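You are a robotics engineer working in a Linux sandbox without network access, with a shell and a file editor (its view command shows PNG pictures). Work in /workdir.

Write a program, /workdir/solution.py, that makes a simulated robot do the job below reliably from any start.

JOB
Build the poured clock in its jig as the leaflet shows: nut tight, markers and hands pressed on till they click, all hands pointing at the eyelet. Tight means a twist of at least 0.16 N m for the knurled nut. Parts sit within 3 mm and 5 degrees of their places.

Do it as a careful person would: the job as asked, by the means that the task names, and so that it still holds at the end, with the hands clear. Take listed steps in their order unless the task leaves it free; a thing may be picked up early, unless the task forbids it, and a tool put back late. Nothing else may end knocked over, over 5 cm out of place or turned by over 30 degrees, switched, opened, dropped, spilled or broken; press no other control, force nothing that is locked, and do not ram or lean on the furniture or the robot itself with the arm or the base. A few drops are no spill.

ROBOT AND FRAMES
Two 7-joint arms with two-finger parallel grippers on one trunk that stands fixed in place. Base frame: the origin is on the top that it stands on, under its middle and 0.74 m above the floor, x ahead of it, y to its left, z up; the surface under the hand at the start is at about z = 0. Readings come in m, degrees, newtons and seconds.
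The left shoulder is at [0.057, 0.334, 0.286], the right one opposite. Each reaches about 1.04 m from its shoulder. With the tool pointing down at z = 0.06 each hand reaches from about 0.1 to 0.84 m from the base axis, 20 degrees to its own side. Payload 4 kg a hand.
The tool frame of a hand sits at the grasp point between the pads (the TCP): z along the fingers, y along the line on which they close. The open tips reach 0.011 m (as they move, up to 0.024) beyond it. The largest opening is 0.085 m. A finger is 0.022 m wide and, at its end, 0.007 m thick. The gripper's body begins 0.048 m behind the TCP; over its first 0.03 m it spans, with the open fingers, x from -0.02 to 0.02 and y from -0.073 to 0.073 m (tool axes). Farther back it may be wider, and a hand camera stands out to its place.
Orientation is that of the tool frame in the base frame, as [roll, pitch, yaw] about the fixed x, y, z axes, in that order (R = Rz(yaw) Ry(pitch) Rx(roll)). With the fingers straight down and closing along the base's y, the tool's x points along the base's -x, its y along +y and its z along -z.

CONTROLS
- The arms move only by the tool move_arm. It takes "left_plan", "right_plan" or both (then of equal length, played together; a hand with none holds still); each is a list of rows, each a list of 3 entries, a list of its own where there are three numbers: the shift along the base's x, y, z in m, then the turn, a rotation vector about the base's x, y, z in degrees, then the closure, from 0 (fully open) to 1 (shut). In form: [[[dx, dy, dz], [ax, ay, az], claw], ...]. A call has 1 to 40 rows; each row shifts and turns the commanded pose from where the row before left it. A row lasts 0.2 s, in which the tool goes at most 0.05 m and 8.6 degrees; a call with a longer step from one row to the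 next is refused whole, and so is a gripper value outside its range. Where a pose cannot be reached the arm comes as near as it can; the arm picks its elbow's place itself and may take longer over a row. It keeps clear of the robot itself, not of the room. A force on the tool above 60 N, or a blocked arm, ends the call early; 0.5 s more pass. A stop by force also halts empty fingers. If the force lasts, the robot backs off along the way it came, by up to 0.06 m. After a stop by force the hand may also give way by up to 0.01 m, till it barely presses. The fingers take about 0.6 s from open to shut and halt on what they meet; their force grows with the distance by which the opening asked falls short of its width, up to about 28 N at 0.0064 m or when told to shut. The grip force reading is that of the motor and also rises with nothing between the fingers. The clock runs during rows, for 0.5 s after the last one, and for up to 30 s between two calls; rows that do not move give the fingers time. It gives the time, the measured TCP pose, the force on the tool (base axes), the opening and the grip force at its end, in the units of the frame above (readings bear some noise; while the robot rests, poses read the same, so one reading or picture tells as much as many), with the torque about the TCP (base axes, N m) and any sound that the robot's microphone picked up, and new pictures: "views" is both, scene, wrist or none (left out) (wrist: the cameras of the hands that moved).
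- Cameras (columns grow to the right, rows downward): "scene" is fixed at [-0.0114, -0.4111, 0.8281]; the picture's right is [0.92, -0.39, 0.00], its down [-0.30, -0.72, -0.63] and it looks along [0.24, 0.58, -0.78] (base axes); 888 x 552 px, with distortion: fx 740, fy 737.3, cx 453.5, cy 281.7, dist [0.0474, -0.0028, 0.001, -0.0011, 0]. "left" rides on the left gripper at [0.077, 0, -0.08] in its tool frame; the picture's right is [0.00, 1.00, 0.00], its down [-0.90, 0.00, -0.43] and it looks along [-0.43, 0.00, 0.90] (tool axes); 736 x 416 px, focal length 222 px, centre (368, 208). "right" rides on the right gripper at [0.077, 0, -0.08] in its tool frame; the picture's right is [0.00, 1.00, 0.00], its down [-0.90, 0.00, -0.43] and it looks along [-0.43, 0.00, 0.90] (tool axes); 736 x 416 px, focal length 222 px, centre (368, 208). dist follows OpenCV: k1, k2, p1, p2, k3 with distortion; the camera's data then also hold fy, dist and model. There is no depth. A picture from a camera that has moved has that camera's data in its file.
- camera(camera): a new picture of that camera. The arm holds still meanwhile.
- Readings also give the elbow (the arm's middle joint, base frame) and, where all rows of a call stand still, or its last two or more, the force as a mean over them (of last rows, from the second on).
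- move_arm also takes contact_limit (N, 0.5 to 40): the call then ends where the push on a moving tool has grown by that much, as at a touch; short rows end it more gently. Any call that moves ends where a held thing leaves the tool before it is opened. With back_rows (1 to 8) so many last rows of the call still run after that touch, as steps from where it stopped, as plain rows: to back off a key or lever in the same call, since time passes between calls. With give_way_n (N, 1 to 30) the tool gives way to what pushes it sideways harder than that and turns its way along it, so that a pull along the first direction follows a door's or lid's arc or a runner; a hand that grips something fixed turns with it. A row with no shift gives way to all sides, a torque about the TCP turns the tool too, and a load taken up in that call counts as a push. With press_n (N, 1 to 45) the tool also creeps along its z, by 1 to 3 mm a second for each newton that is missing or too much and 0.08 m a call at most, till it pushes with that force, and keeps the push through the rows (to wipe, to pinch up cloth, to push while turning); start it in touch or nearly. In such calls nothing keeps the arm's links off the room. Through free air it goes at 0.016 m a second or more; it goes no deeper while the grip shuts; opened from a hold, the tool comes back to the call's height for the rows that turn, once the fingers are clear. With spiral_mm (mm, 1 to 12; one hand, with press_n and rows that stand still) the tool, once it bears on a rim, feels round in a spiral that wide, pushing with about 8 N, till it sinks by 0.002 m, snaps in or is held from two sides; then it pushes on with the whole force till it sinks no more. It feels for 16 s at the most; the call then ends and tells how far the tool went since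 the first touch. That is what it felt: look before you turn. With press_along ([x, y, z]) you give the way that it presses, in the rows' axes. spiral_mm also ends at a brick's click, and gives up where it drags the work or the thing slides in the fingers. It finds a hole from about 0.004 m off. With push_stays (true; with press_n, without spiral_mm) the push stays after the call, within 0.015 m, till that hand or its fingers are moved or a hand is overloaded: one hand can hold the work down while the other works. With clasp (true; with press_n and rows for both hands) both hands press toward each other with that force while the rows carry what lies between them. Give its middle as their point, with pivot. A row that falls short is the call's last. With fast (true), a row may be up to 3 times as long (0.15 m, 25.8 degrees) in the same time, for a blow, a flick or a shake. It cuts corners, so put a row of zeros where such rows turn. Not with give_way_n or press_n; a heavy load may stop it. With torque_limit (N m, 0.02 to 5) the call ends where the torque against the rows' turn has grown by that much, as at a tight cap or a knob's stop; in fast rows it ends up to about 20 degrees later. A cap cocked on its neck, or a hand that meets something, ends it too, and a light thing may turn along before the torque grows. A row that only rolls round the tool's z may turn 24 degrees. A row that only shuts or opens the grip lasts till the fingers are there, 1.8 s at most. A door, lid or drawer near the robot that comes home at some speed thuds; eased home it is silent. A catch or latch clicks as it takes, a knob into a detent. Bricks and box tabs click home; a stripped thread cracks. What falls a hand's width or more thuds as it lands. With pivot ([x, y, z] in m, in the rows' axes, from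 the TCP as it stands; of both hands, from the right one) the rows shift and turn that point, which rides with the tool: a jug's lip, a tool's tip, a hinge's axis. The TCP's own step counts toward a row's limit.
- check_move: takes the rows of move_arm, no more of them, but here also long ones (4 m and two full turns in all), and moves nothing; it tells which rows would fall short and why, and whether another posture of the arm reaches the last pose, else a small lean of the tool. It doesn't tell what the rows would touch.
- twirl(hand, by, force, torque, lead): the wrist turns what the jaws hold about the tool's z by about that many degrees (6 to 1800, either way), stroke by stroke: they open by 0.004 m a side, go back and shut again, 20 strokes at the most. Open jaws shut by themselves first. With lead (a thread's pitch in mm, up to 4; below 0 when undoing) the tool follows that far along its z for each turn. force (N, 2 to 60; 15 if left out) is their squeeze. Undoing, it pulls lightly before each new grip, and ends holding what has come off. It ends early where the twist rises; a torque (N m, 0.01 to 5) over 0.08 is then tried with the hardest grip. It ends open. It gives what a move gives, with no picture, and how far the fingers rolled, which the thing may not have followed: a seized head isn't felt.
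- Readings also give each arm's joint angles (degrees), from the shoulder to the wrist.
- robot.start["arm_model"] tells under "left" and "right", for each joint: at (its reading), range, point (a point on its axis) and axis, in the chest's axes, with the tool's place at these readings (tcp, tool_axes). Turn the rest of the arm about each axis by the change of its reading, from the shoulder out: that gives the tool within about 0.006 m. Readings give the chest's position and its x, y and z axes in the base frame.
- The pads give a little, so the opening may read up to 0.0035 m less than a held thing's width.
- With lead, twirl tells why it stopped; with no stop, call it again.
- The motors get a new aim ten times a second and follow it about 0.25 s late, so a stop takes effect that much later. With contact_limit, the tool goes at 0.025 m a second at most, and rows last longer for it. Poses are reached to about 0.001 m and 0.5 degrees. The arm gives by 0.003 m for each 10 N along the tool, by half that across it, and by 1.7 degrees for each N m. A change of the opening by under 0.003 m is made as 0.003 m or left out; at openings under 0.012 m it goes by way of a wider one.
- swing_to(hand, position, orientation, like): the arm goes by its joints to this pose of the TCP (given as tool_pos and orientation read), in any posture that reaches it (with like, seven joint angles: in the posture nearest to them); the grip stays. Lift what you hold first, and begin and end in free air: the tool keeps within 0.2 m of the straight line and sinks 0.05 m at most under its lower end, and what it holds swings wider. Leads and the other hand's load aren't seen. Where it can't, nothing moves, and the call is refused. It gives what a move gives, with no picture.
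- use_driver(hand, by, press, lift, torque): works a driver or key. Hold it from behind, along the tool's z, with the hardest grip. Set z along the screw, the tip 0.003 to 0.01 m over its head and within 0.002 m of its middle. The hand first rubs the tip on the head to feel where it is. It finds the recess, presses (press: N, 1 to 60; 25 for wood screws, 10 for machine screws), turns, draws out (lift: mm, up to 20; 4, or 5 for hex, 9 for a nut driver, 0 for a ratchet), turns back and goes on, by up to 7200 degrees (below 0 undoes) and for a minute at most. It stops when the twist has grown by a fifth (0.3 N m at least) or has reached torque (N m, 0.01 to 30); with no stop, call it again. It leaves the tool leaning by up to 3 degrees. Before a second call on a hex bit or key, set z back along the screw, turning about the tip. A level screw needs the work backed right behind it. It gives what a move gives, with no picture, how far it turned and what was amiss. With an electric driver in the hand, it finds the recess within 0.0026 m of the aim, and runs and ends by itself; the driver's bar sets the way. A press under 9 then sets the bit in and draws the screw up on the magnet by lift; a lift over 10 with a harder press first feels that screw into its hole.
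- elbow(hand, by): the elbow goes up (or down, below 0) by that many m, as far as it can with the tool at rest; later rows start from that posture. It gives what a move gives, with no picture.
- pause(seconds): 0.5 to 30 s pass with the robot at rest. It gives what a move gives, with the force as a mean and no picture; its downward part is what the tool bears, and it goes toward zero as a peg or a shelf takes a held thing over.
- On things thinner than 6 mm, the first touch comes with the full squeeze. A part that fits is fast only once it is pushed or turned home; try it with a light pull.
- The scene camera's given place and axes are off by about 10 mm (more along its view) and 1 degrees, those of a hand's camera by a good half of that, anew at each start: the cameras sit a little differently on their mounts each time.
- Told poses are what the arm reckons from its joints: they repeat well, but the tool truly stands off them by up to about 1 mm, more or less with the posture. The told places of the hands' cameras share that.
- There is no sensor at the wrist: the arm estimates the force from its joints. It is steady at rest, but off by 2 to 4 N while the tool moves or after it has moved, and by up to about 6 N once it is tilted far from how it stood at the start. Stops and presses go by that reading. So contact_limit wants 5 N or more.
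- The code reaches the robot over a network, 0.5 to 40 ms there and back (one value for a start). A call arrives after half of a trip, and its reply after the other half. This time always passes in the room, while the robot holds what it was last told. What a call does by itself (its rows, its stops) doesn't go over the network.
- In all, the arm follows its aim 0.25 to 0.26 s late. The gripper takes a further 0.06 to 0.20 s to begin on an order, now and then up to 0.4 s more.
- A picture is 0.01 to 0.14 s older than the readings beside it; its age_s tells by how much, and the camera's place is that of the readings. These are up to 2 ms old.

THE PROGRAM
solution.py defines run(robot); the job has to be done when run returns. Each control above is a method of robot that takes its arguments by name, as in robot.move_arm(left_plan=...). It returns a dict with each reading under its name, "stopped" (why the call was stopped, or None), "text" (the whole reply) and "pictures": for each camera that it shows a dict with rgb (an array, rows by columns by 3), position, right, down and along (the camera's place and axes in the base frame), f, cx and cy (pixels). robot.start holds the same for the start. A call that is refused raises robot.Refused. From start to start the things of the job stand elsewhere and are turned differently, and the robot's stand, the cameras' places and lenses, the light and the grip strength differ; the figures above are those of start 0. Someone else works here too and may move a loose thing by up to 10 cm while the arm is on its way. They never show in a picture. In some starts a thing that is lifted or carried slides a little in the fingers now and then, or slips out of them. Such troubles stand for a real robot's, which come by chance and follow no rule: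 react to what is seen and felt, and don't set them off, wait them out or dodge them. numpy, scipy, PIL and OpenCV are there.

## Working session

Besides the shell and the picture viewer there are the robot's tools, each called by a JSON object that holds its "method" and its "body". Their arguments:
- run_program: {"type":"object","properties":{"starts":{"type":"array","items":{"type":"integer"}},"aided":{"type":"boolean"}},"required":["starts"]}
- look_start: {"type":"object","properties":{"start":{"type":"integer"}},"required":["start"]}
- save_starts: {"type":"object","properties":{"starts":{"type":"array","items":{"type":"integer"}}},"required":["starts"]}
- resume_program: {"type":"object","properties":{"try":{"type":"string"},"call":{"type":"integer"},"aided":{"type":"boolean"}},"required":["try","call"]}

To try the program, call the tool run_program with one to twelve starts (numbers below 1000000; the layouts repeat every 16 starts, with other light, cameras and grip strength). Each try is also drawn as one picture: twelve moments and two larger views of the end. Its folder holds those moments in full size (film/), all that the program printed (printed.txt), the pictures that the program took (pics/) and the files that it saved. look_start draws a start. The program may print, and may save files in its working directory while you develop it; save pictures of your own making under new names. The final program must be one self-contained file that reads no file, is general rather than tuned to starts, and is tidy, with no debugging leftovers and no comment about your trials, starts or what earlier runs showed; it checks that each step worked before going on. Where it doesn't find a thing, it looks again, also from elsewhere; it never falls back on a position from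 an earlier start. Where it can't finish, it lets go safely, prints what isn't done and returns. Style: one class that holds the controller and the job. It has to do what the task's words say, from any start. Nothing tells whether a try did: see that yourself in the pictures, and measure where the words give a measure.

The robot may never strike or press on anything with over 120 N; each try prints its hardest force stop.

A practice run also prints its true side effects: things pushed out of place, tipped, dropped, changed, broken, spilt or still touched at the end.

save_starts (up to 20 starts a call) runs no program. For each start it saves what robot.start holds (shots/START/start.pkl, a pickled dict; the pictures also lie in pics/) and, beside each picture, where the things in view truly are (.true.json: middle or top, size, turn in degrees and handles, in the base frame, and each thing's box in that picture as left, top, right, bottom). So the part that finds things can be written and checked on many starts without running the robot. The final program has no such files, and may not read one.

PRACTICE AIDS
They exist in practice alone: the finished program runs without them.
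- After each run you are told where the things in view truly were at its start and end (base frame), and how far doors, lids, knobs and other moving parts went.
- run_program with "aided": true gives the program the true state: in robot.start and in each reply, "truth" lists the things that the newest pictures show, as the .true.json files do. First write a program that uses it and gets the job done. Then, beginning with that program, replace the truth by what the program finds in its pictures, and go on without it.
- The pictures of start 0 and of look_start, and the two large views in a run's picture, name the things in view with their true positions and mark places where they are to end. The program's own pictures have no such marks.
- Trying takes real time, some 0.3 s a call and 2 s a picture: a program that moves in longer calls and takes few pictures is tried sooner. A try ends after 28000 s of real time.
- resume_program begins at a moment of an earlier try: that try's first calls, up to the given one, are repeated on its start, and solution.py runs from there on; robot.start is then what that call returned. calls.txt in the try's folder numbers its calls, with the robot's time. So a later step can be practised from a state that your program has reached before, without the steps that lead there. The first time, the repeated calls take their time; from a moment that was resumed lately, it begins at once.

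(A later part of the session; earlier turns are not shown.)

```bash
cd /workdir && ls . dev runs && cat dev/base1.py
```

```text
.:
dev
pics
runs
shots
solution.py
start0
tl.py
v

dev:
ba.py
ba0.pkl
base0.py
base1.py
e1.py
e2.py
e3.py
e4.py
e5.py
e6.py
e7.py
e8.py
m1.py
m2.py
m3.py
sheet.py
vis.py

runs:
002_start10
003_start0
004_start0
005_start0
006_start0
007_start0
008_start0
009_start0
010_start0
011_start0
import numpy as np, pickle, os, time, cv2
from scipy.spatial.transform import Rotation as Rot
np.set_printoptions(precision=2,suppress=True,linewidth=160)
def Rz(d): return Rot.from_euler('z',d,degrees=True).as_matrix()
def Ry(d): return Rot.from_euler('y',d,degrees=True).as_matrix()
def Rx(d): return Rot.from_euler('x',d,degrees=True).as_matrix()
DOWN=np.diag([-1.,1.,-1.])
CAM=np.array([77.,0,-80]); ALONG=np.array([-0.429,0,0.9033])
def A(*x): return np.array(x,float)
def tip(w): return 10.8+0.955*(np.sqrt(57.12**2-(w/2-4.9)**2)-43)
import builtins
_f=open('dbg.txt','w')
def print(*a): builtins.print(*a,file=_f,flush=True)
class B:
    def __init__(s,robot):
        s.r=robot; s.st=robot.start; s.log=[]; s.n=0
        s.claw={h:max(0,1-s.st[h+'_grip_width']/0.085) for h in('left','right')}
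        s.cmd={h:s.pose(h) for h in('left','right')}
    def call(s,name,**kw):
        s.n+=1; r=getattr(s.r,name)(**kw)
        if 'time' in r: s.st=r
        return r
    def pose(s,h):
        return np.array(s.st[h+'_tool_pos'])*1000,Rot.from_euler('xyz',s.st[h+'_orientation'],degrees=True).as_matrix()
    def sync(s,h): s.cmd[h]=s.pose(h)
    def rep(s,h,tag=''):
        p,R=s.pose(h);st=s.st
        extra=[l for l in st['text'].split('\n') if not l.startswith(('time','left','right','chest'))]
        print(s.n,tag,h[0],p,'e',p-s.cmd[h][0],'w',st[h+'_grip_width'],'F',st[h+'_ft_force'],'T',st[h+'_wrist_torque'],[e[:230].replace('; the commanded pose now lies on the row\'s line, as far along as the tool got','') for e in extra] or '')
    def rows(s,h,p,R,step,n=None):
        p0,R0=s.cmd[h]
        d=(p-p0)/1000; w=Rot.from_matrix(R@R0.T).as_rotvec(degrees=True)
        n=n or int(max(1,np.ceil(np.linalg.norm(d)*1000/step),np.ceil(np.linalg.norm(w)/8)))
        s.cmd[h]=(p,R)
        return [[list(d/n),list(w/n),s.claw[h]]]*n
    def go(s,h,p=None,R=None,w=None,step=40,tag='',**kw):
        p=s.cmd[h][0] if p is None else np.array(p,float); R=s.cmd[h][1] if R is None else R
        if w is not None: s.claw[h]=1-w/85
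        s.call('move_arm',**{h+'_plan':s.rows(h,p,R,step)},**kw); s.rep(h,tag)
        if s.st['stopped'] or 'press_n' in kw: s.sync(h)
        return s.st
    def by(s,h,d,**kw): return s.go(h,s.cmd[h][0]+d,**kw)
    def fine(s,h,p,R=None):
        p=np.array(p,float)
        s.go(h,p+[0,0,9],R)
        s.go(h,p+[0,0,6])
        for z in(3,0):
            e=s.pose(h)[0]-s.cmd[h][0]
            s.go(h,p+[0,0,z]-e)
        print('   fine err',s.pose(h)[0]-p)
    def look(s,h,tag=''):
        st=s.call('camera',camera=h)
        pic=dict(st['pictures'][h]); 
        pic['st']={k:v for k,v in s.st.items() if k!='pictures'}; pic['tag']=tag; pic['truth']=st.get('truth'); pic['hand']=h
        s.log.append(pic)
        return pic
    def truth(s,pic,*names):
        for t in pic['truth'] or []:
            if any(n in t['name'] for n in names): print('   TRUE',{k:v for k,v in t.items() if k!='box'})
    def aim(s,target,R,dist):
        return np.array(target)-R@ALONG*dist-R@CAM
    def save(s):
        pickle.dump(s.log,open('log.pkl','wb'))

    def both(s,pl,Rl,pr,Rr,step=20,tag='',**kw):
        n=max(int(np.ceil(max(np.linalg.norm(p-s.cmd[h][0])/step,np.degrees(Rot.from_matrix(R@s.cmd[h][1].T).magnitude())/5,1))) for h,p,R in(('left',pl,Rl),('right',pr,Rr)))
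        s.call('move_arm',left_plan=s.rows('left',pl,Rl,step,n),right_plan=s.rows('right',pr,Rr,step,n),**kw)
        s.rep('left',tag);s.rep('right',tag)
        if s.st['stopped'] or 'press_n' in kw: s.sync('left');s.sync('right')
```

```bash
cd /workdir && cat dev/vis.py && cat solution.py | tail -60 && cat dev/sheet.py && cat tl.py
```

```text
import pickle,cv2,numpy as np,sys
from scipy.spatial.transform import Rotation as Rot
np.set_printoptions(precision=3,suppress=True,linewidth=160)
class V:
    def __init__(s,rgb,R,p,meta=None):
        s.rgb=rgb.astype(np.float32);s.R=R;s.p=np.array(p)*1000;s.f=221.5;s.c=np.array([367.5,207.5]);s.meta=meta
    def project(s,P):
        q=(np.asarray(P,float)-s.p)@s.R; return q[...,:2]/q[...,2:]*s.f+s.c
    def ray(s,uv):
        u=(np.asarray(uv,float)-s.c)/s.f; return np.concatenate([u,np.ones(u.shape[:-1]+(1,))],-1)@s.R.T
    def hit(s,uv,z):
        r=s.ray(uv); return s.p+r*((z-s.p[2])/r[...,2:])
    def sample(s,uv):
        return cv2.remap(s.rgb,uv.astype(np.float32),None,cv2.INTER_CUBIC)
    def ortho(s,c,half,res,z):
        g=np.arange(-half,half,res); X,Y=np.meshgrid(g,g,indexing='ij')
        return s.sample(s.project(np.stack([c[0]-X,c[1]-Y,0*X+z],-1)))
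def tri(a):
    A=0;b=0
    for v,u in a:
        r=v.ray(u);r/=np.linalg.norm(r);M=np.eye(3)-np.outer(r,r);A=A+M;b=b+M@v.p
    return np.linalg.solve(A,b)
def edges(v,uv,n,reach):
    t=np.arange(-reach-1,reach+1.01,0.25)
    tan=n[:,::-1]*[1,-1]
    pr=sum(v.sample(uv[:,None]+n[:,None]*t[:,None]+tan[:,None]*k) for k in(-.7,0,.7))/3
    g=np.linalg.norm(pr[:,4:]-pr[:,:-4],axis=2);t=t[2:-2]
    pk=(g[:,1:-1]>=g[:,2:])&(g[:,1:-1]>g[:,:-2])
    sc=pk*np.sqrt(g[:,1:-1])*np.exp(-0.5*(t[1:-1]/reach)**2*2)
    i=sc.argmax(1)+1;r=np.arange(len(uv));a,b,c=g[r,i-1],g[r,i],g[r,i+1]
    return t[i]+0.25*0.5*(a-c)/np.minimum(a-2*b+c,-1e-6),b*(sc.max(1)>0)
def fit(views,model,x,reaches=(4,3,2,1.5,1,1),free=None,verbose=True):
    x=np.array(x,float);free=list(range(len(x))) if free is None else free
    for reach in reaches:
        D=[]
        for v in views:
            P,T=model(x,v);uv=v.project(P);t=v.project(P+T*0.01)-uv;n=t[:,::-1]*[1,-1];n/=np.linalg.norm(n,axis=1,keepdims=True)+1e-12
            d,g=edges(v,uv,n,reach)
            J=[]
            for k in free:
                y=x.copy();y[k]+=1e-3;J.append(((v.project(model(y,v)[0])-uv)*n).sum(1)/1e-3)
            D.append(np.c_[d,np.clip((g-3)/15,0,1),np.array(J).T])
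        D=np.vstack(D);d,w0,J=D[:,0],D[:,1],D[:,2:];dx=np.zeros(len(free))
        for k in range(12):
            r=d-J@dx;w=w0/(1+(r/(reach*0.25))**2)**2
            dx=np.linalg.solve((J.T*w)@J+1e-3*np.eye(len(free)),(J.T*w)@d)
        x[free]+=dx
    if verbose: print('fit',x,'inl',round((w0*(abs(r)<0.5)).mean(),2),'mad',round(np.median(abs(r[w0>.5])),2))
    return x
def circ(c,r,n=40,a0=0,a1=360):
    a=np.radians(np.linspace(a0,a1,n,endpoint=False)+(a1-a0)/n/2);u=np.c_[np.cos(a),np.sin(a),0*a]
    return np.array(c)+r*u,np.c_[-u[:,1],u[:,0],0*a]
def seg(a,b,n=12):
    a=np.array(a,float);b=np.array(b,float);t=(np.arange(n)+.5)/n
    return a+t[:,None]*(b-a),np.tile((b-a)/np.linalg.norm(b-a),(n,1))
def join(L): return np.vstack([a for a,b in L]),np.vstack([b for a,b in L])
def place(L,x,y,yaw):
    P,T=join(L);R=Rot.from_euler('z',yaw,degrees=True).as_matrix();return P@R.T+[x,y,0],T@R.T
def show(views,model,x,w,h,z,cols,out='v/a.png',c=None):
    ims=[]
    for v in views:
        uv=v.project(model(x,v)[0]);cc=(uv.min(0)+uv.max(0))/2 if c is None else v.project(c)
        M=np.array([[z,0,w*z/2-cc[0]*z],[0,z,h*z/2-cc[1]*z]],float)
        im=cv2.warpAffine(np.clip(v.rgb[:,:,::-1],0,255).astype(np.uint8),M,(int(w*z),int(h*z)),flags=cv2.INTER_CUBIC)
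        for u in uv@M[:,:2].T+M[:,2]: cv2.circle(im,tuple(np.round(u*16).astype(int)),16,(255,0,255),-1,cv2.LINE_AA,4)
        ims.append(im)
    while len(ims)%cols: ims.append(0*ims[0])
    cv2.imwrite(out,np.vstack([np.hstack(ims[i:i+cols]) for i in range(0,len(ims),cols)]))
def load0():
    o=pickle.load(open('dev/ba0.pkl','rb'))
    return {h:[V(p['rgb'],R,c,p) for p,R,c in zip(o[h][1],*o[h][2])] for h in o},{h:o[h][0] for h in o}
        d=(p-p0)/1000; w=Rot.from_matrix(R@R0.T).as_rotvec(degrees=True)
        n=n or int(max(1,np.ceil(np.linalg.norm(d)*1000/step),np.ceil(np.linalg.norm(w)/8)))
        s.cmd[h]=(p,R)
        return [[list(d/n),list(w/n),s.claw[h]]]*n
    def go(s,h,p=None,R=None,w=None,step=40,tag='',**kw):
        p=s.cmd[h][0] if p is None else np.array(p,float); R=s.cmd[h][1] if R is None else R
        if w is not None: s.claw[h]=1-w/85
        s.call('move_arm',**{h+'_plan':s.rows(h,p,R,step)},**kw); s.rep(h,tag)
        if s.st['stopped'] or 'press_n' in kw: s.sync(h)
        return s.st
    def by(s,h,d,**kw): return s.go(h,s.cmd[h][0]+d,**kw)
    def fine(s,h,p,R=None):
        p=np.array(p,float)
        s.go(h,p+[0,0,9],R)
        s.go(h,p+[0,0,6])
        for z in(3,0):
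            e=s.pose(h)[0]-s.cmd[h][0]
            s.go(h,p+[0,0,z]-e)
        print('   fine err',s.pose(h)[0]-p)
    def look(s,h,tag=''):
        st=s.call('camera',camera=h)
        pic=dict(st['pictures'][h]); 
        pic['st']={k:v for k,v in s.st.items() if k!='pictures'}; pic['tag']=tag; pic['truth']=st.get('truth'); pic['hand']=h
        s.log.append(pic)
        return pic
    def truth(s,pic,*names):
        for t in pic['truth'] or []:
            if any(n in t['name'] for n in names): print('   TRUE',{k:v for k,v in t.items() if k!='box'})
    def aim(s,target,R,dist):
        return np.array(target)-R@ALONG*dist-R@CAM
    def save(s):
        pickle.dump(s.log,open('log.pkl','wb'))

    def both(s,pl,Rl,pr,Rr,step=20,tag='',**kw):
        n=max(int(np.ceil(max(np.linalg.norm(p-s.cmd[h][0])/step,np.degrees(Rot.from_matrix(R@s.cmd[h][1].T).magnitude())/5,1))) for h,p,R in(('left',pl,Rl),('right',pr,Rr)))
        s.call('move_arm',left_plan=s.rows('left',pl,Rl,step,n),right_plan=s.rows('right',pr,Rr,step,n),**kw)
        s.rep('left',tag);s.rep('right',tag)
        if s.st['stopped'] or 'press_n' in kw: s.sync('left');s.sync('right')
def run(robot):
    b=B(robot); L='left';R='right'
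    b.claw[R]=1.0
    def room():
        return [v for k,v in b.st.items() if 'allow' in k], b.st['right_joint angles']
    def roll(deg,dz,per=20,**kw):
        n=int(np.ceil(abs(deg)/per))
        b.call('move_arm',right_plan=[[[0,0,dz/n/1000],[0,0,-deg/n],b.claw[R]]]*n,**kw); b.rep(R,'roll%d'%deg)
        print('     ',b.st['right_orientation'],room(),b.st['time'])
    def grip(w): 
        b.claw[R]=1-w/85; b.call('move_arm',right_plan=[[[0,0,0],[0,0,0],b.claw[R]]])
    print(room())
    roll(60,-1)
    for k in range(7):
        grip(33);roll(-260,0,per=24);grip(0);roll(260,-260/360,torque_limit=0.2)
        if b.st['stopped']: break
    b.truth(b.look(R,'tw'),'nut','face','mov')
    grip(33);roll(-120,0,per=24);grip(0)
    for k in range(24):
        roll(5,0)
        if k%4==3: b.truth(b.look(R,'tw'),'nut')
    b.save()
import sys,pickle,cv2,numpy as np
def sheet(ims,cols,out):
    h,w=ims[0].shape[:2]
    while len(ims)%cols: ims.append(np.zeros_like(ims[0]))
    cv2.imwrite(out,np.vstack([np.hstack(ims[i:i+cols]) for i in range(0,len(ims),cols)]))
def crop(rgb,c,w,h,z,label=''):
    M=np.array([[z,0,w*z/2-c[0]*z],[0,z,h*z/2-c[1]*z]],float)
    im=cv2.warpAffine(np.ascontiguousarray(rgb[:,:,::-1]),M,(int(w*z),int(h*z)),flags=cv2.INTER_CUBIC)
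    cv2.putText(im,str(label),(5,18),0,0.6,(0,0,255),2)
    return im
if __name__=='__main__':
    L=pickle.load(open(sys.argv[1]+'/log.pkl','rb'))
    idx=eval(sys.argv[2]); w,h,z,cols=[float(x) for x in sys.argv[3].split(',')]
    c=eval(sys.argv[4]) if len(sys.argv)>4 else (368,208)
    sheet([crop(L[i]['rgb'],c,w,h,z,f"{i} {L[i]['tag']}") for i in idx],int(cols),'v/a.png')
import json,pickle
for s in range(16):
    T={}
    for c in ['scene','left','right']:
        for t in json.load(open(f'shots/{s}/pics/000_{c}.true.json'))['things']:
            T[(t['name'],tuple(t['centre']))]=t
    d=pickle.load(open(f'shots/{s}/start.pkl','rb'))
    print('==',s,d['left_tool_pos'],d['left_orientation'],d['right_tool_pos'],d['right_orientation'],d['chest position'],d['pictures']['left']['f'],d['pictures']['right']['f'],d['pictures']['left']['rgb'].shape)
    line=[]
    for k in sorted(T):
        t=T[k]; n=t['name']
        n={'clock movement':'MOV','poured clock face':'FACE','large hour marker':'L','small hour marker':'s','knurled nut':'NUT','rubber washer':'RW','steel washer':'SW'}.get(n,n)
        ex={a:b for a,b in t.items() if a not in('name','centre','size','yaw','tilt','foot_top_z','box')}
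        line.append(f"{n}({t['centre'][0]*1000:.0f},{t['centre'][1]*1000:.0f},{t['centre'][2]*1000:.0f}"+(f" y{t['yaw']:.0f}" if n not in 'Ls' or t['tilt'] else '')+(f" T{t['tilt']}" if t['tilt'] else '')+(str(ex) if ex else '')+")")
    print(' '.join(line))
```

```bash
cd /workdir && python tl.py | cut -c1-900; ls runs/011_start0 runs/011_start0/pics | head -30; cat runs/011_start0/dbg.txt | cut -c1-260 | tail -50
```

```text
== 0 [0.4071, 0.2138, 0.3203] [180.0, 0.0, -179.9] [0.4304, -0.1619, 0.3604] [180.0, 0.0, -180.0] [0.0, -0.0001, 0.2858] 221.5 221.5 (416, 736, 3)
MOV(476,229,27 y13) NUT(388,-161,20 y-113) L(92,-10,8) L(147,91,8) L(182,0,8) L(318,-81,16) FACE(260,285,48 y-99) RW(430,-66,18 y-113) s(121,-90,8) s(145,1,8) s(191,-129,8) s(242,-81,16) s(280,-81,16) s(318,-157,16) s(359,-9,8) SW(409,-113,17 y-113)
== 1 [0.4555, 0.0636, 0.3684] [-180.0, -0.1, 180.0] [0.4083, -0.4161, 0.2933] [180.0, 0.0, 180.0] [-0.0, -0.0, 0.2859] 221.5 221.5 (416, 736, 3)
MOV(407,206,27 y92) L(17,-168,8) L(164,-228,8) L(189,-84,8) L(280,-269,16) FACE(244,195,48 y-71) RW(411,-210,18 y-62) s(92,-186,8) s(142,-144,8) s(180,-31,8) s(191,-147,8) s(242,-269,16) s(304,-336,8) s(318,-269,16) s(467,-103,8) SW(435,-256,17 y-62)
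== 2 [0.4457, 0.1126, 0.2708] [180.0, 0.0, 180.0] [0.3719, -0.2708, 0.3353] [-180.0, 0.0, -180.0] [-0.0002, 0.0001, 0.2858] 221.5 221.5 (416, 736, 3)
MOV(474,228,27 y110) L(120,-209,8) L(176,-75,8) L(280,-219,16) L(362,-152,8) FACE(278,180,48 y-108) RW(447,-119,18 y-67) s(161,-119,8) s(242,-219,16) s(280,-257,16) s(280,-143,16) s(309,-101,8 y-50 T180) s(317,-182,16) s(373,-104,8) s(374,-198,8) SW(468,-167,17 y-67)
== 3 [0.4504, 0.0936, 0.2926] [179.9, 0.1, 180.0] [0.4429, -0.3153, 0.2732] [-180.0, 0.0, -180.0] [0.0, 0.0, 0.2858] 221.5 221.5 (416, 736, 3)
MOV(445,237,27 y-35) L(133,-296,8) L(161,-116,8) L(280,-269,16) L(318,-231,16) FACE(232,176,48 y-63) RW(468,-167,18 y-88) s(124,-132,8) s(162,-156,8) s(242,-269,16) s(277,-365,6 y180 T90) s(280,-231,16) s(367,-277,8) s(375,-195,8) s(473,-98,8) SW(469,-219,17 y-88)
== 4 [0.4961, 0.222, 0.2881] [180.0, 0.1, -180.0] [0.4372, -0.1444, 0.321] [179.9, -0.1, -179.9] [-0.0, 0.0001, 0.286] 221.5 221.5 (416, 736, 3)
MOV(362,389,27 y-57) L(135,-98,8) L(149,32,8) L(285,-205,16) L(324,-130,16) FACE(330,231,48 y-84) RW(475,-75,18 y-94) s(85,-49,8) s(88,9,8) s(182,-165,8) s(182,-54,8) s(283,-42,8 y-109 T180) s(323,-206,16) s(323,-168,16) s(325,-92,16) SW(471,-127,17 y-94)
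== 5 [0.4549, 0.0669, 0.369] [-180.0, -0.1, -180.0] [0.4677, -0.479, 0.3494] [-179.9, -0.1, 179.9] [-0.0001, -0.0004, 0.2858] 221.5 221.5 (416, 736, 3)
MOV(440,138,27 y-103) L(242,-307,16) L(242,-193,16) L(318,-231,16) L(355,-163,8) FACE(197,152,48 y-65) RW(415,-185,18 y-75) s(127,-64,8) s(184,-37,8) s(242,-269,16) s(275,-156,8) s(280,-307,16) s(318,-269,16) s(322,-143,8) s(384,-299,6 y-93 T90) SW(428,-235,17 y-75)
== 6 [0.4594, -0.0032, 0.3681] [179.9, -0.1, -180.0] [0.3892, -0.4919, 0.2935] [180.0, 0.0, 179.9] [0.0, -0.0001, 0.2858] 221.5 221.5 (416, 736, 3)
MOV(486,124,27 y28) L(139,-337,8) L(149,-487,8) L(158,-258,8) L(318,-381,16) FACE(241,31,48 y-54) RW(390,-347,18 y-57) s(132,-425,8) s(195,-365,8) s(198,-276,8) s(242,-419,16) s(242,-293,8) s(280,-457,16) s(318,-457,16) s(318,-419,16) SW(418,-390,17 y-57)
== 7 [0.4285, 0.1663, 0.3468] [180.0, 0.0, 180.0] [0.4059, -0.2149, 0.3654] [179.9, 0.0, -179.9] [0.0, 0.0001, 0.2857] 221.5 221.5 (416, 736, 3)
MOV(505,306,27 y-66) NUT(458,-267,20 y-88) L(211,-131,8 y-90 T90) L(242,-257,16) L(280,-219,16) L(350,-161,8 y87 T90) FACE(245,224,48 y-86) RW(454,-163,18 y-88) s(164,-74,8) s(242,-219,16) s(242,-181,16) s(306,-95,8) s(318,-257,16) s(318,-219,16) s(379,-93,8) SW(456,-215,17 y-88)
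== 8 [0.4441, 0.1193, 0.2829] [180.0, 0.0, 180.0] [0.4671, -0.2787, 0.3381] [-179.9, 0.1, -180.0] [-0.0003, -0.0001, 0.2858] 221.5 221.5 (416, 736, 3)
MOV(489,139,27 y41) L(74,-90,8) L(106,-169,8) L(156,-332,8) L(368,-162,8 y146 T180) FACE(301,261,48 y-119) RW(443,-119,18 y-70) s(64,-145,8) s(120,-71,8) s(170,-74,8) s(243,-305,7 y156 T104) s(282,-166,16) s(320,-127,16) s(323,-203,16) s(375,-265,8) SW(461,-168,17 y-70)
== 9 [0.3691, 0.0728, 0.3285] [180.0, 0.0, 180.0] [0.4367, -0.3238, 0.2945] [-179.8, 0.0, -179.9] [-0.0, 0.0, 0.2856] 221.5 221.5 (416, 736, 3)
MOV(444,202,27 y-91) L(92,-25,8) L(147,-189,8) L(249,-305,8 y-113 T180) L(318,-181,16) FACE(256,246,48 y-121) RW(429,-135,18 y-72) s(127,-63,8) s(170,-112,8) s(201,-142,8) s(242,-219,16) s(263,-103,8 y162 T180) s(310,-289,8) s(318,-257,16) s(318,-219,16) SW(444,-185,17 y-72)
== 10 [0.536, 0.0888, 0.3238] [180.0, 0.1, 180.0] [0.3972, -0.2318, 0.3676] [180.0, 0.1, -180.0] [-0.0, 0.0, 0.2856] 221.5 221.5 (416, 736, 3)
MOV(427,268,27 y-77) L(84,-208,8) L(143,-161,8) L(189,-35,8) L(318,-231,16) FACE(265,149,48 y-81) RW(468,-209,18 y-85) s(78,-247,8) s(120,-66,8) s(242,-231,16) s(282,-368,6 y0 T90) s(316,-144,8) s(407,-186,8) s(411,-303,8) s(439,-147,8) SW(472,-261,17 y-85)
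== 11 [0.4587, 0.0367, 0.3694] [-180.0, 0.0, -179.9] [0.4534, -0.433, 0.2835] [179.9, 0.0, 180.0] [0.0003, 0.0, 0.2855] 221.5 221.5 (416, 736, 3)
MOV(442,110,27 y-14) L(106,-35,8) L(127,-256,8) L(137,-177,8) L(318,-231,16) FACE(219,140,48 y-67) RW(412,-183,18 y-78) s(175,-243,6 y-115 T90) s(175,-113,8) s(178,-147,8) s(260,-143,8) s(280,-307,16) s(318,-307,16) s(318,-269,16) s(354,-163,8) SW(423,-233,17 y-78)
== 12 [0.4502, 0.0968, 0.2833] [180.0, 0.0, -179.8] [0.517, -0.3646, 0.3018] [-180.0, 0.1, -179.9] [0.0001, -0.0, 0.2856] 221.5 221.5 (416, 736, 3)
MOV(467,155,27 y-153) L(136,-189,8) L(154,-20,8) L(165,-227,8) L(384,-166,8) FACE(308,140,48 y-79) RW(444,-170,18 y-73) s(154,-75,8) s(199,-69,8) s(242,-269,16) s(280,-307,16) s(318,-307,16) s(318,-193,16) s(329,-139,8) s(359,-313,8) SW(459,-220,17 y-73)
== 13 [0.5372, 0.0808, 0.3183] [-180.0, 0.0, 180.0] [0.4658, -0.28, 0.3621] [180.0, 0.1, 180.0] [0.0, 0.0, 0.286] 221.5 221.5 (416, 736, 3)
MOV(453,295,27 y-176) L(164,-114,8) L(253,-277,16) L(290,-238,16) L(328,-199,16) FACE(260,214,48 y-67) RW(447,-131,18 y-91) s(133,-256,8) s(135,-171,8) s(188,-14,8) s(204,-126,8) s(252,-239,16) s(327,-161,16) s(328,-237,16) s(329,-275,16) SW(446,-183,17 y-91)
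== 14 [0.4533, 0.0773, 0.313] [-179.9, 0.1, -180.0] [0.3781, -0.3905, 0.315] [-179.9, 0.0, 180.0] [-0.0, 0.0001, 0.2858] 221.5 221.5 (416, 736, 3)
MOV(358,210,27 y17) L(130,-81,8) L(192,-307,16) L(268,-231,16) L(353,-181,8) FACE(185,143,48 y-115) RW(433,-200,18 y-91) s(142,-114,8) s(149,-293,8) s(192,-269,16) s(200,-157,8) s(268,-307,16) s(268,-269,16) s(273,-151,8 y106 T180) s(334,-301,8) SW(433,-252,17 y-91)
== 15 [0.4584, 0.2929, 0.3217] [-180.0, 0.0, 180.0] [0.4371, -0.1437, 0.2829] [-180.0, 0.0, 180.0] [-0.0, -0.0001, 0.2857] 221.5 221.5 (416, 736, 3)
MOV(420,243,27 y-138) NUT(366,-189,20 y-105) L(115,-243,8) L(116,-21,8) L(153,52,8) L(300,-127,8) FACE(256,310,48 y-80) RW(392,-89,18 y-105) s(151,-6,8) s(181,-49,8) s(192,-169,16) s(254,-245,8 y160 T180) s(268,-169,16) s(303,-163,8) s(371,-24,8) SW(379,-139,17 y-105)
runs/011_start0:
calls.txt
dbg.txt
film
film.png
log.pkl
pics
printed.txt
solution.py

runs/011_start0/pics:
128_right.json
128_right.png
166_right.json
166_right.png
175_right.json
175_right.png
180_right.json
180_right.png
185_right.json
185_right.png
191_right.json
191_right.png
196_right.json
196_right.png
201_right.json
201_right.png
37 roll5 r [314.7 100.2  78.2] e [-0.7 -0.3 -8.7] w 0.0229 F [0.3, 0.4, 2.9] T [-0.05, 0.02, 0.06] 
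      [179.8, 0.0, 132.3] ([[300.0, -150.0]], [43.3, 43.7, -26.2, 92.9, 24.0, 48.8, 53.2]) 196.6
   TRUE {'name': 'knurled nut', 'centre': [0.315, 0.1, 0.059], 'size': [0.023, 0.023, 0.008], 'yaw': 169.0, 'tilt': 0, 'foot_top_z': [0.055, 0.063]}
39 roll5 r [314.7 100.2  78.2] e [-0.7 -0.3 -8.7] w 0.0229 F [-0.9, 0.3, 3.5] T [-0.12, -0.11, 0.0] 
      [179.7, 0.0, 127.1] ([[290.0, -160.0]], [44.1, 43.4, -24.8, 93.0, 22.8, 48.4, 49.0]) 197.3
40 roll5 r [314.7 100.2  78.2] e [-0.7 -0.3 -8.7] w 0.0229 F [-0.5, 1.1, 3.8] T [-0.16, -0.06, -0.03] 
      [179.7, -0.1, 122.1] ([[290.0, -160.0]], [44.8, 43.1, -23.5, 93.1, 21.6, 48.1, 45.0]) 198.1
41 roll5 r [314.7 100.2  78.2] e [-0.7 -0.3 -8.7] w 0.0229 F [0.2, -0.3, 3.3] T [0.12, 0.05, -0.08] 
      [179.7, -0.2, 117.1] ([[280.0, -170.0]], [45.5, 42.8, -22.2, 93.2, 20.4, 47.7, 40.9]) 198.8
42 roll5 r [314.8 100.2  78.2] e [-0.6 -0.3 -8.7] w 0.0229 F [-0.8, -0.2, 3.6] T [0.12, -0.22, -0.06] 
      [179.6, -0.3, 112.4] ([[280.0, -170.0]], [46.2, 42.5, -21.0, 93.3, 19.3, 47.3, 37.2]) 199.5
   TRUE {'name': 'knurled nut', 'centre': [0.315, 0.1, 0.059], 'size': [0.023, 0.023, 0.008], 'yaw': 149.0, 'tilt': 0, 'foot_top_z': [0.055, 0.063]}
44 roll5 r [314.8 100.3  78.2] e [-0.6 -0.2 -8.7] w 0.0229 F [0.1, 0.0, 4.0] T [0.11, -0.08, -0.08] 
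      [179.7, -0.3, 107.2] ([[270.0, -180.0]], [47.1, 42.3, -19.6, 93.2, 17.9, 47.2, 33.0]) 200.2
45 roll5 r [314.8 100.3  78.2] e [-0.6 -0.2 -8.7] w 0.0229 F [-0.4, 0.9, 3.6] T [-0.11, -0.02, -0.08] 
      [179.7, -0.4, 102.4] ([[270.0, -180.0]], [47.7, 42.0, -18.4, 93.4, 16.8, 46.7, 29.2]) 200.9
46 roll5 r [314.9 100.4  78.3] e [-0.5 -0.1 -8.6] w 0.0229 F [0.1, 0.0, 4.5] T [0.05, -0.02, -0.01] 
      [179.8, -0.3, 97.3] ([[260.0, -190.0]], [48.6, 41.9, -17.1, 93.2, 15.6, 46.8, 25.2]) 201.6
47 roll5 r [315.  100.3  78.3] e [-0.4 -0.2 -8.6] w 0.0229 F [-0.3, -0.1, 4.7] T [-0.03, -0.03, -0.02] 
      [179.9, -0.3, 92.1] ([[260.0, -190.0]], [49.4, 41.7, -15.7, 93.2, 14.2, 46.7, 21.1]) 202.3
   TRUE {'name': 'knurled nut', 'centre': [0.315, 0.1, 0.059], 'size': [0.023, 0.023, 0.008], 'yaw': 128.0, 'tilt': 0, 'foot_top_z': [0.055, 0.063]}
49 roll5 r [315.  100.3  78.3] e [-0.4 -0.2 -8.6] w 0.0229 F [-0.3, 0.5, 3.1] T [-0.01, -0.08, -0.01] 
      [179.9, -0.4, 87.3] ([[250.0, -200.0]], [50.1, 41.5, -14.5, 93.4, 13.1, 46.3, 17.3]) 203.1
50 roll5 r [315.1 100.3  78.3] e [-0.3 -0.2 -8.6] w 0.0229 F [-1.5, 0.0, 3.9] T [0.14, -0.27, -0.01] 
      [180.0, -0.3, 82.1] ([[250.0, -200.0]], [51.0, 41.4, -13.1, 93.3, 11.8, 46.3, 13.1]) 203.8
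51 roll5 r [315.1 100.4  78.2] e [-0.3 -0.1 -8.7] w 0.0229 F [-1.0, 0.6, 4.5] T [0.05, -0.25, 0.04] 
      [-180.0, -0.1, 77.1] ([[240.0, -210.0]], [51.8, 41.4, -11.7, 93.0, 10.6, 46.6, 9.1]) 204.5
52 roll5 r [315.1 100.3  78.2] e [-0.3 -0.2 -8.7] w 0.0229 F [-0.5, -0.4, 4.3] T [0.06, -0.32, 0.06] 
      [-180.0, -0.3, 72.0] ([[240.0, -210.0]], [52.6, 41.1, -10.4, 93.3, 9.4, 46.1, 5.0]) 205.2
   TRUE {'name': 'knurled nut', 'centre': [0.315, 0.1, 0.059], 'size': [0.023, 0.023, 0.008], 'yaw': 107.0, 'tilt': 0, 'foot_top_z': [0.055, 0.063]}
   TRUE {'name': 'minute hand', 'centre': [0.468, 0.103, 0.017], 'size': [0.014, 0.073, 0.006], 'yaw': -89.0, 'tilt': 0, 'foot_top_z': [0.014, 0.02]}
54 roll5 r [315.3 100.5  78. ] e [-0.1  0.  -8.9] w 0.0229 F [-1.5, 0.5, 3.6] T [0.1, -0.21, 0.0] 
      [180.0, -0.1, 67.2] ([[230.0, -220.0]], [53.5, 41.1, -9.1, 93.1, 8.2, 46.4, 1.2]) 205.9
55 roll5 r [315.3 100.4  78. ] e [-0.1 -0.1 -8.9] w 0.0229 F [0.6, 1.0, 3.6] T [-0.02, 0.07, 0.0] 
      [-179.9, -0.3, 62.1] ([[230.0, -220.0]], [54.2, 40.8, -7.7, 93.5, 6.9, 45.9, -2.8]) 206.7
56 roll5 r [315.3 100.4  78.1] e [-0.1 -0.1 -8.8] w 0.0229 F [-0.7, 0.3, 3.7] T [0.18, -0.05, -0.05] 
      [179.9, -0.3, 57.0] ([[220.0, -230.0]], [55.3, 40.7, -6.2, 93.4, 5.8, 45.9, -7.0]) 207.4
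57 roll5 r [315.3 100.4  78.1] e [-0.1 -0.1 -8.8] w 0.0229 F [-0.3, 0.7, 4.2] T [0.2, -0.1, -0.03] 
      [-180.0, 0.0, 52.2] ([[220.0, -230.0]], [56.0, 40.8, -5.0, 93.2, 4.5, 46.2, -10.7]) 208.1
   TRUE {'name': 'knurled nut', 'centre': [0.315, 0.1, 0.059], 'size': [0.023, 0.023, 0.008], 'yaw': 86.0, 'tilt': 0, 'foot_top_z': [0.055, 0.063]}
   TRUE {'name': 'minute hand', 'centre': [0.468, 0.103, 0.017], 'size': [0.014, 0.073, 0.006], 'yaw': -89.0, 'tilt': 0, 'foot_top_z': [0.014, 0.02]}
59 roll5 r [315.2 100.3  78.2] e [-0.2 -0.2 -8.7] w 0.0229 F [0.5, 0.1, 3.3] T [0.22, 0.12, 0.0] 
      [179.9, -0.4, 47.2] ([[210.0, -240.0]], [57.0, 40.5, -3.6, 93.6, 3.5, 45.6, -14.9]) 208.8
60 roll5 r [315.3 100.3  78.1] e [-0.1 -0.2 -8.8] w 0.0229 F [-0.6, 0.5, 4.4] T [0.17, -0.17, -0.07] 
      [-180.0, -0.2, 41.9] ([[210.0, -240.0]], [57.7, 40.5, -2.2, 93.5, 2.1, 45.8, -18.9]) 209.5
61 roll5 r [315.3 100.3  78.1] e [-0.1 -0.2 -8.8] w 0.0229 F [-0.5, 0.3, 3.8] T [0.18, -0.1, -0.1] 
      [180.0, 0.0, 37.1] ([[200.0, -250.0]], [58.5, 40.6, -1.0, 93.3, 0.9, 46.1, -22.7]) 210.2
62 roll5 r [315.2 100.3  78.1] e [-0.2 -0.2 -8.8] w 0.0229 F [0.0, 0.2, 3.8] T [0.18, -0.09, -0.11] 
      [179.8, -0.2, 32.0] ([[200.0, -250.0]], [59.7, 40.5, 0.6, 93.4, -0.2, 46.0, -27.1]) 211.1
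   TRUE {'name': 'knurled nut', 'centre': [0.315, 0.1, 0.059], 'size': [0.023, 0.023, 0.008], 'yaw': 65.0, 'tilt': 0, 'foot_top_z': [0.055, 0.063]}
```

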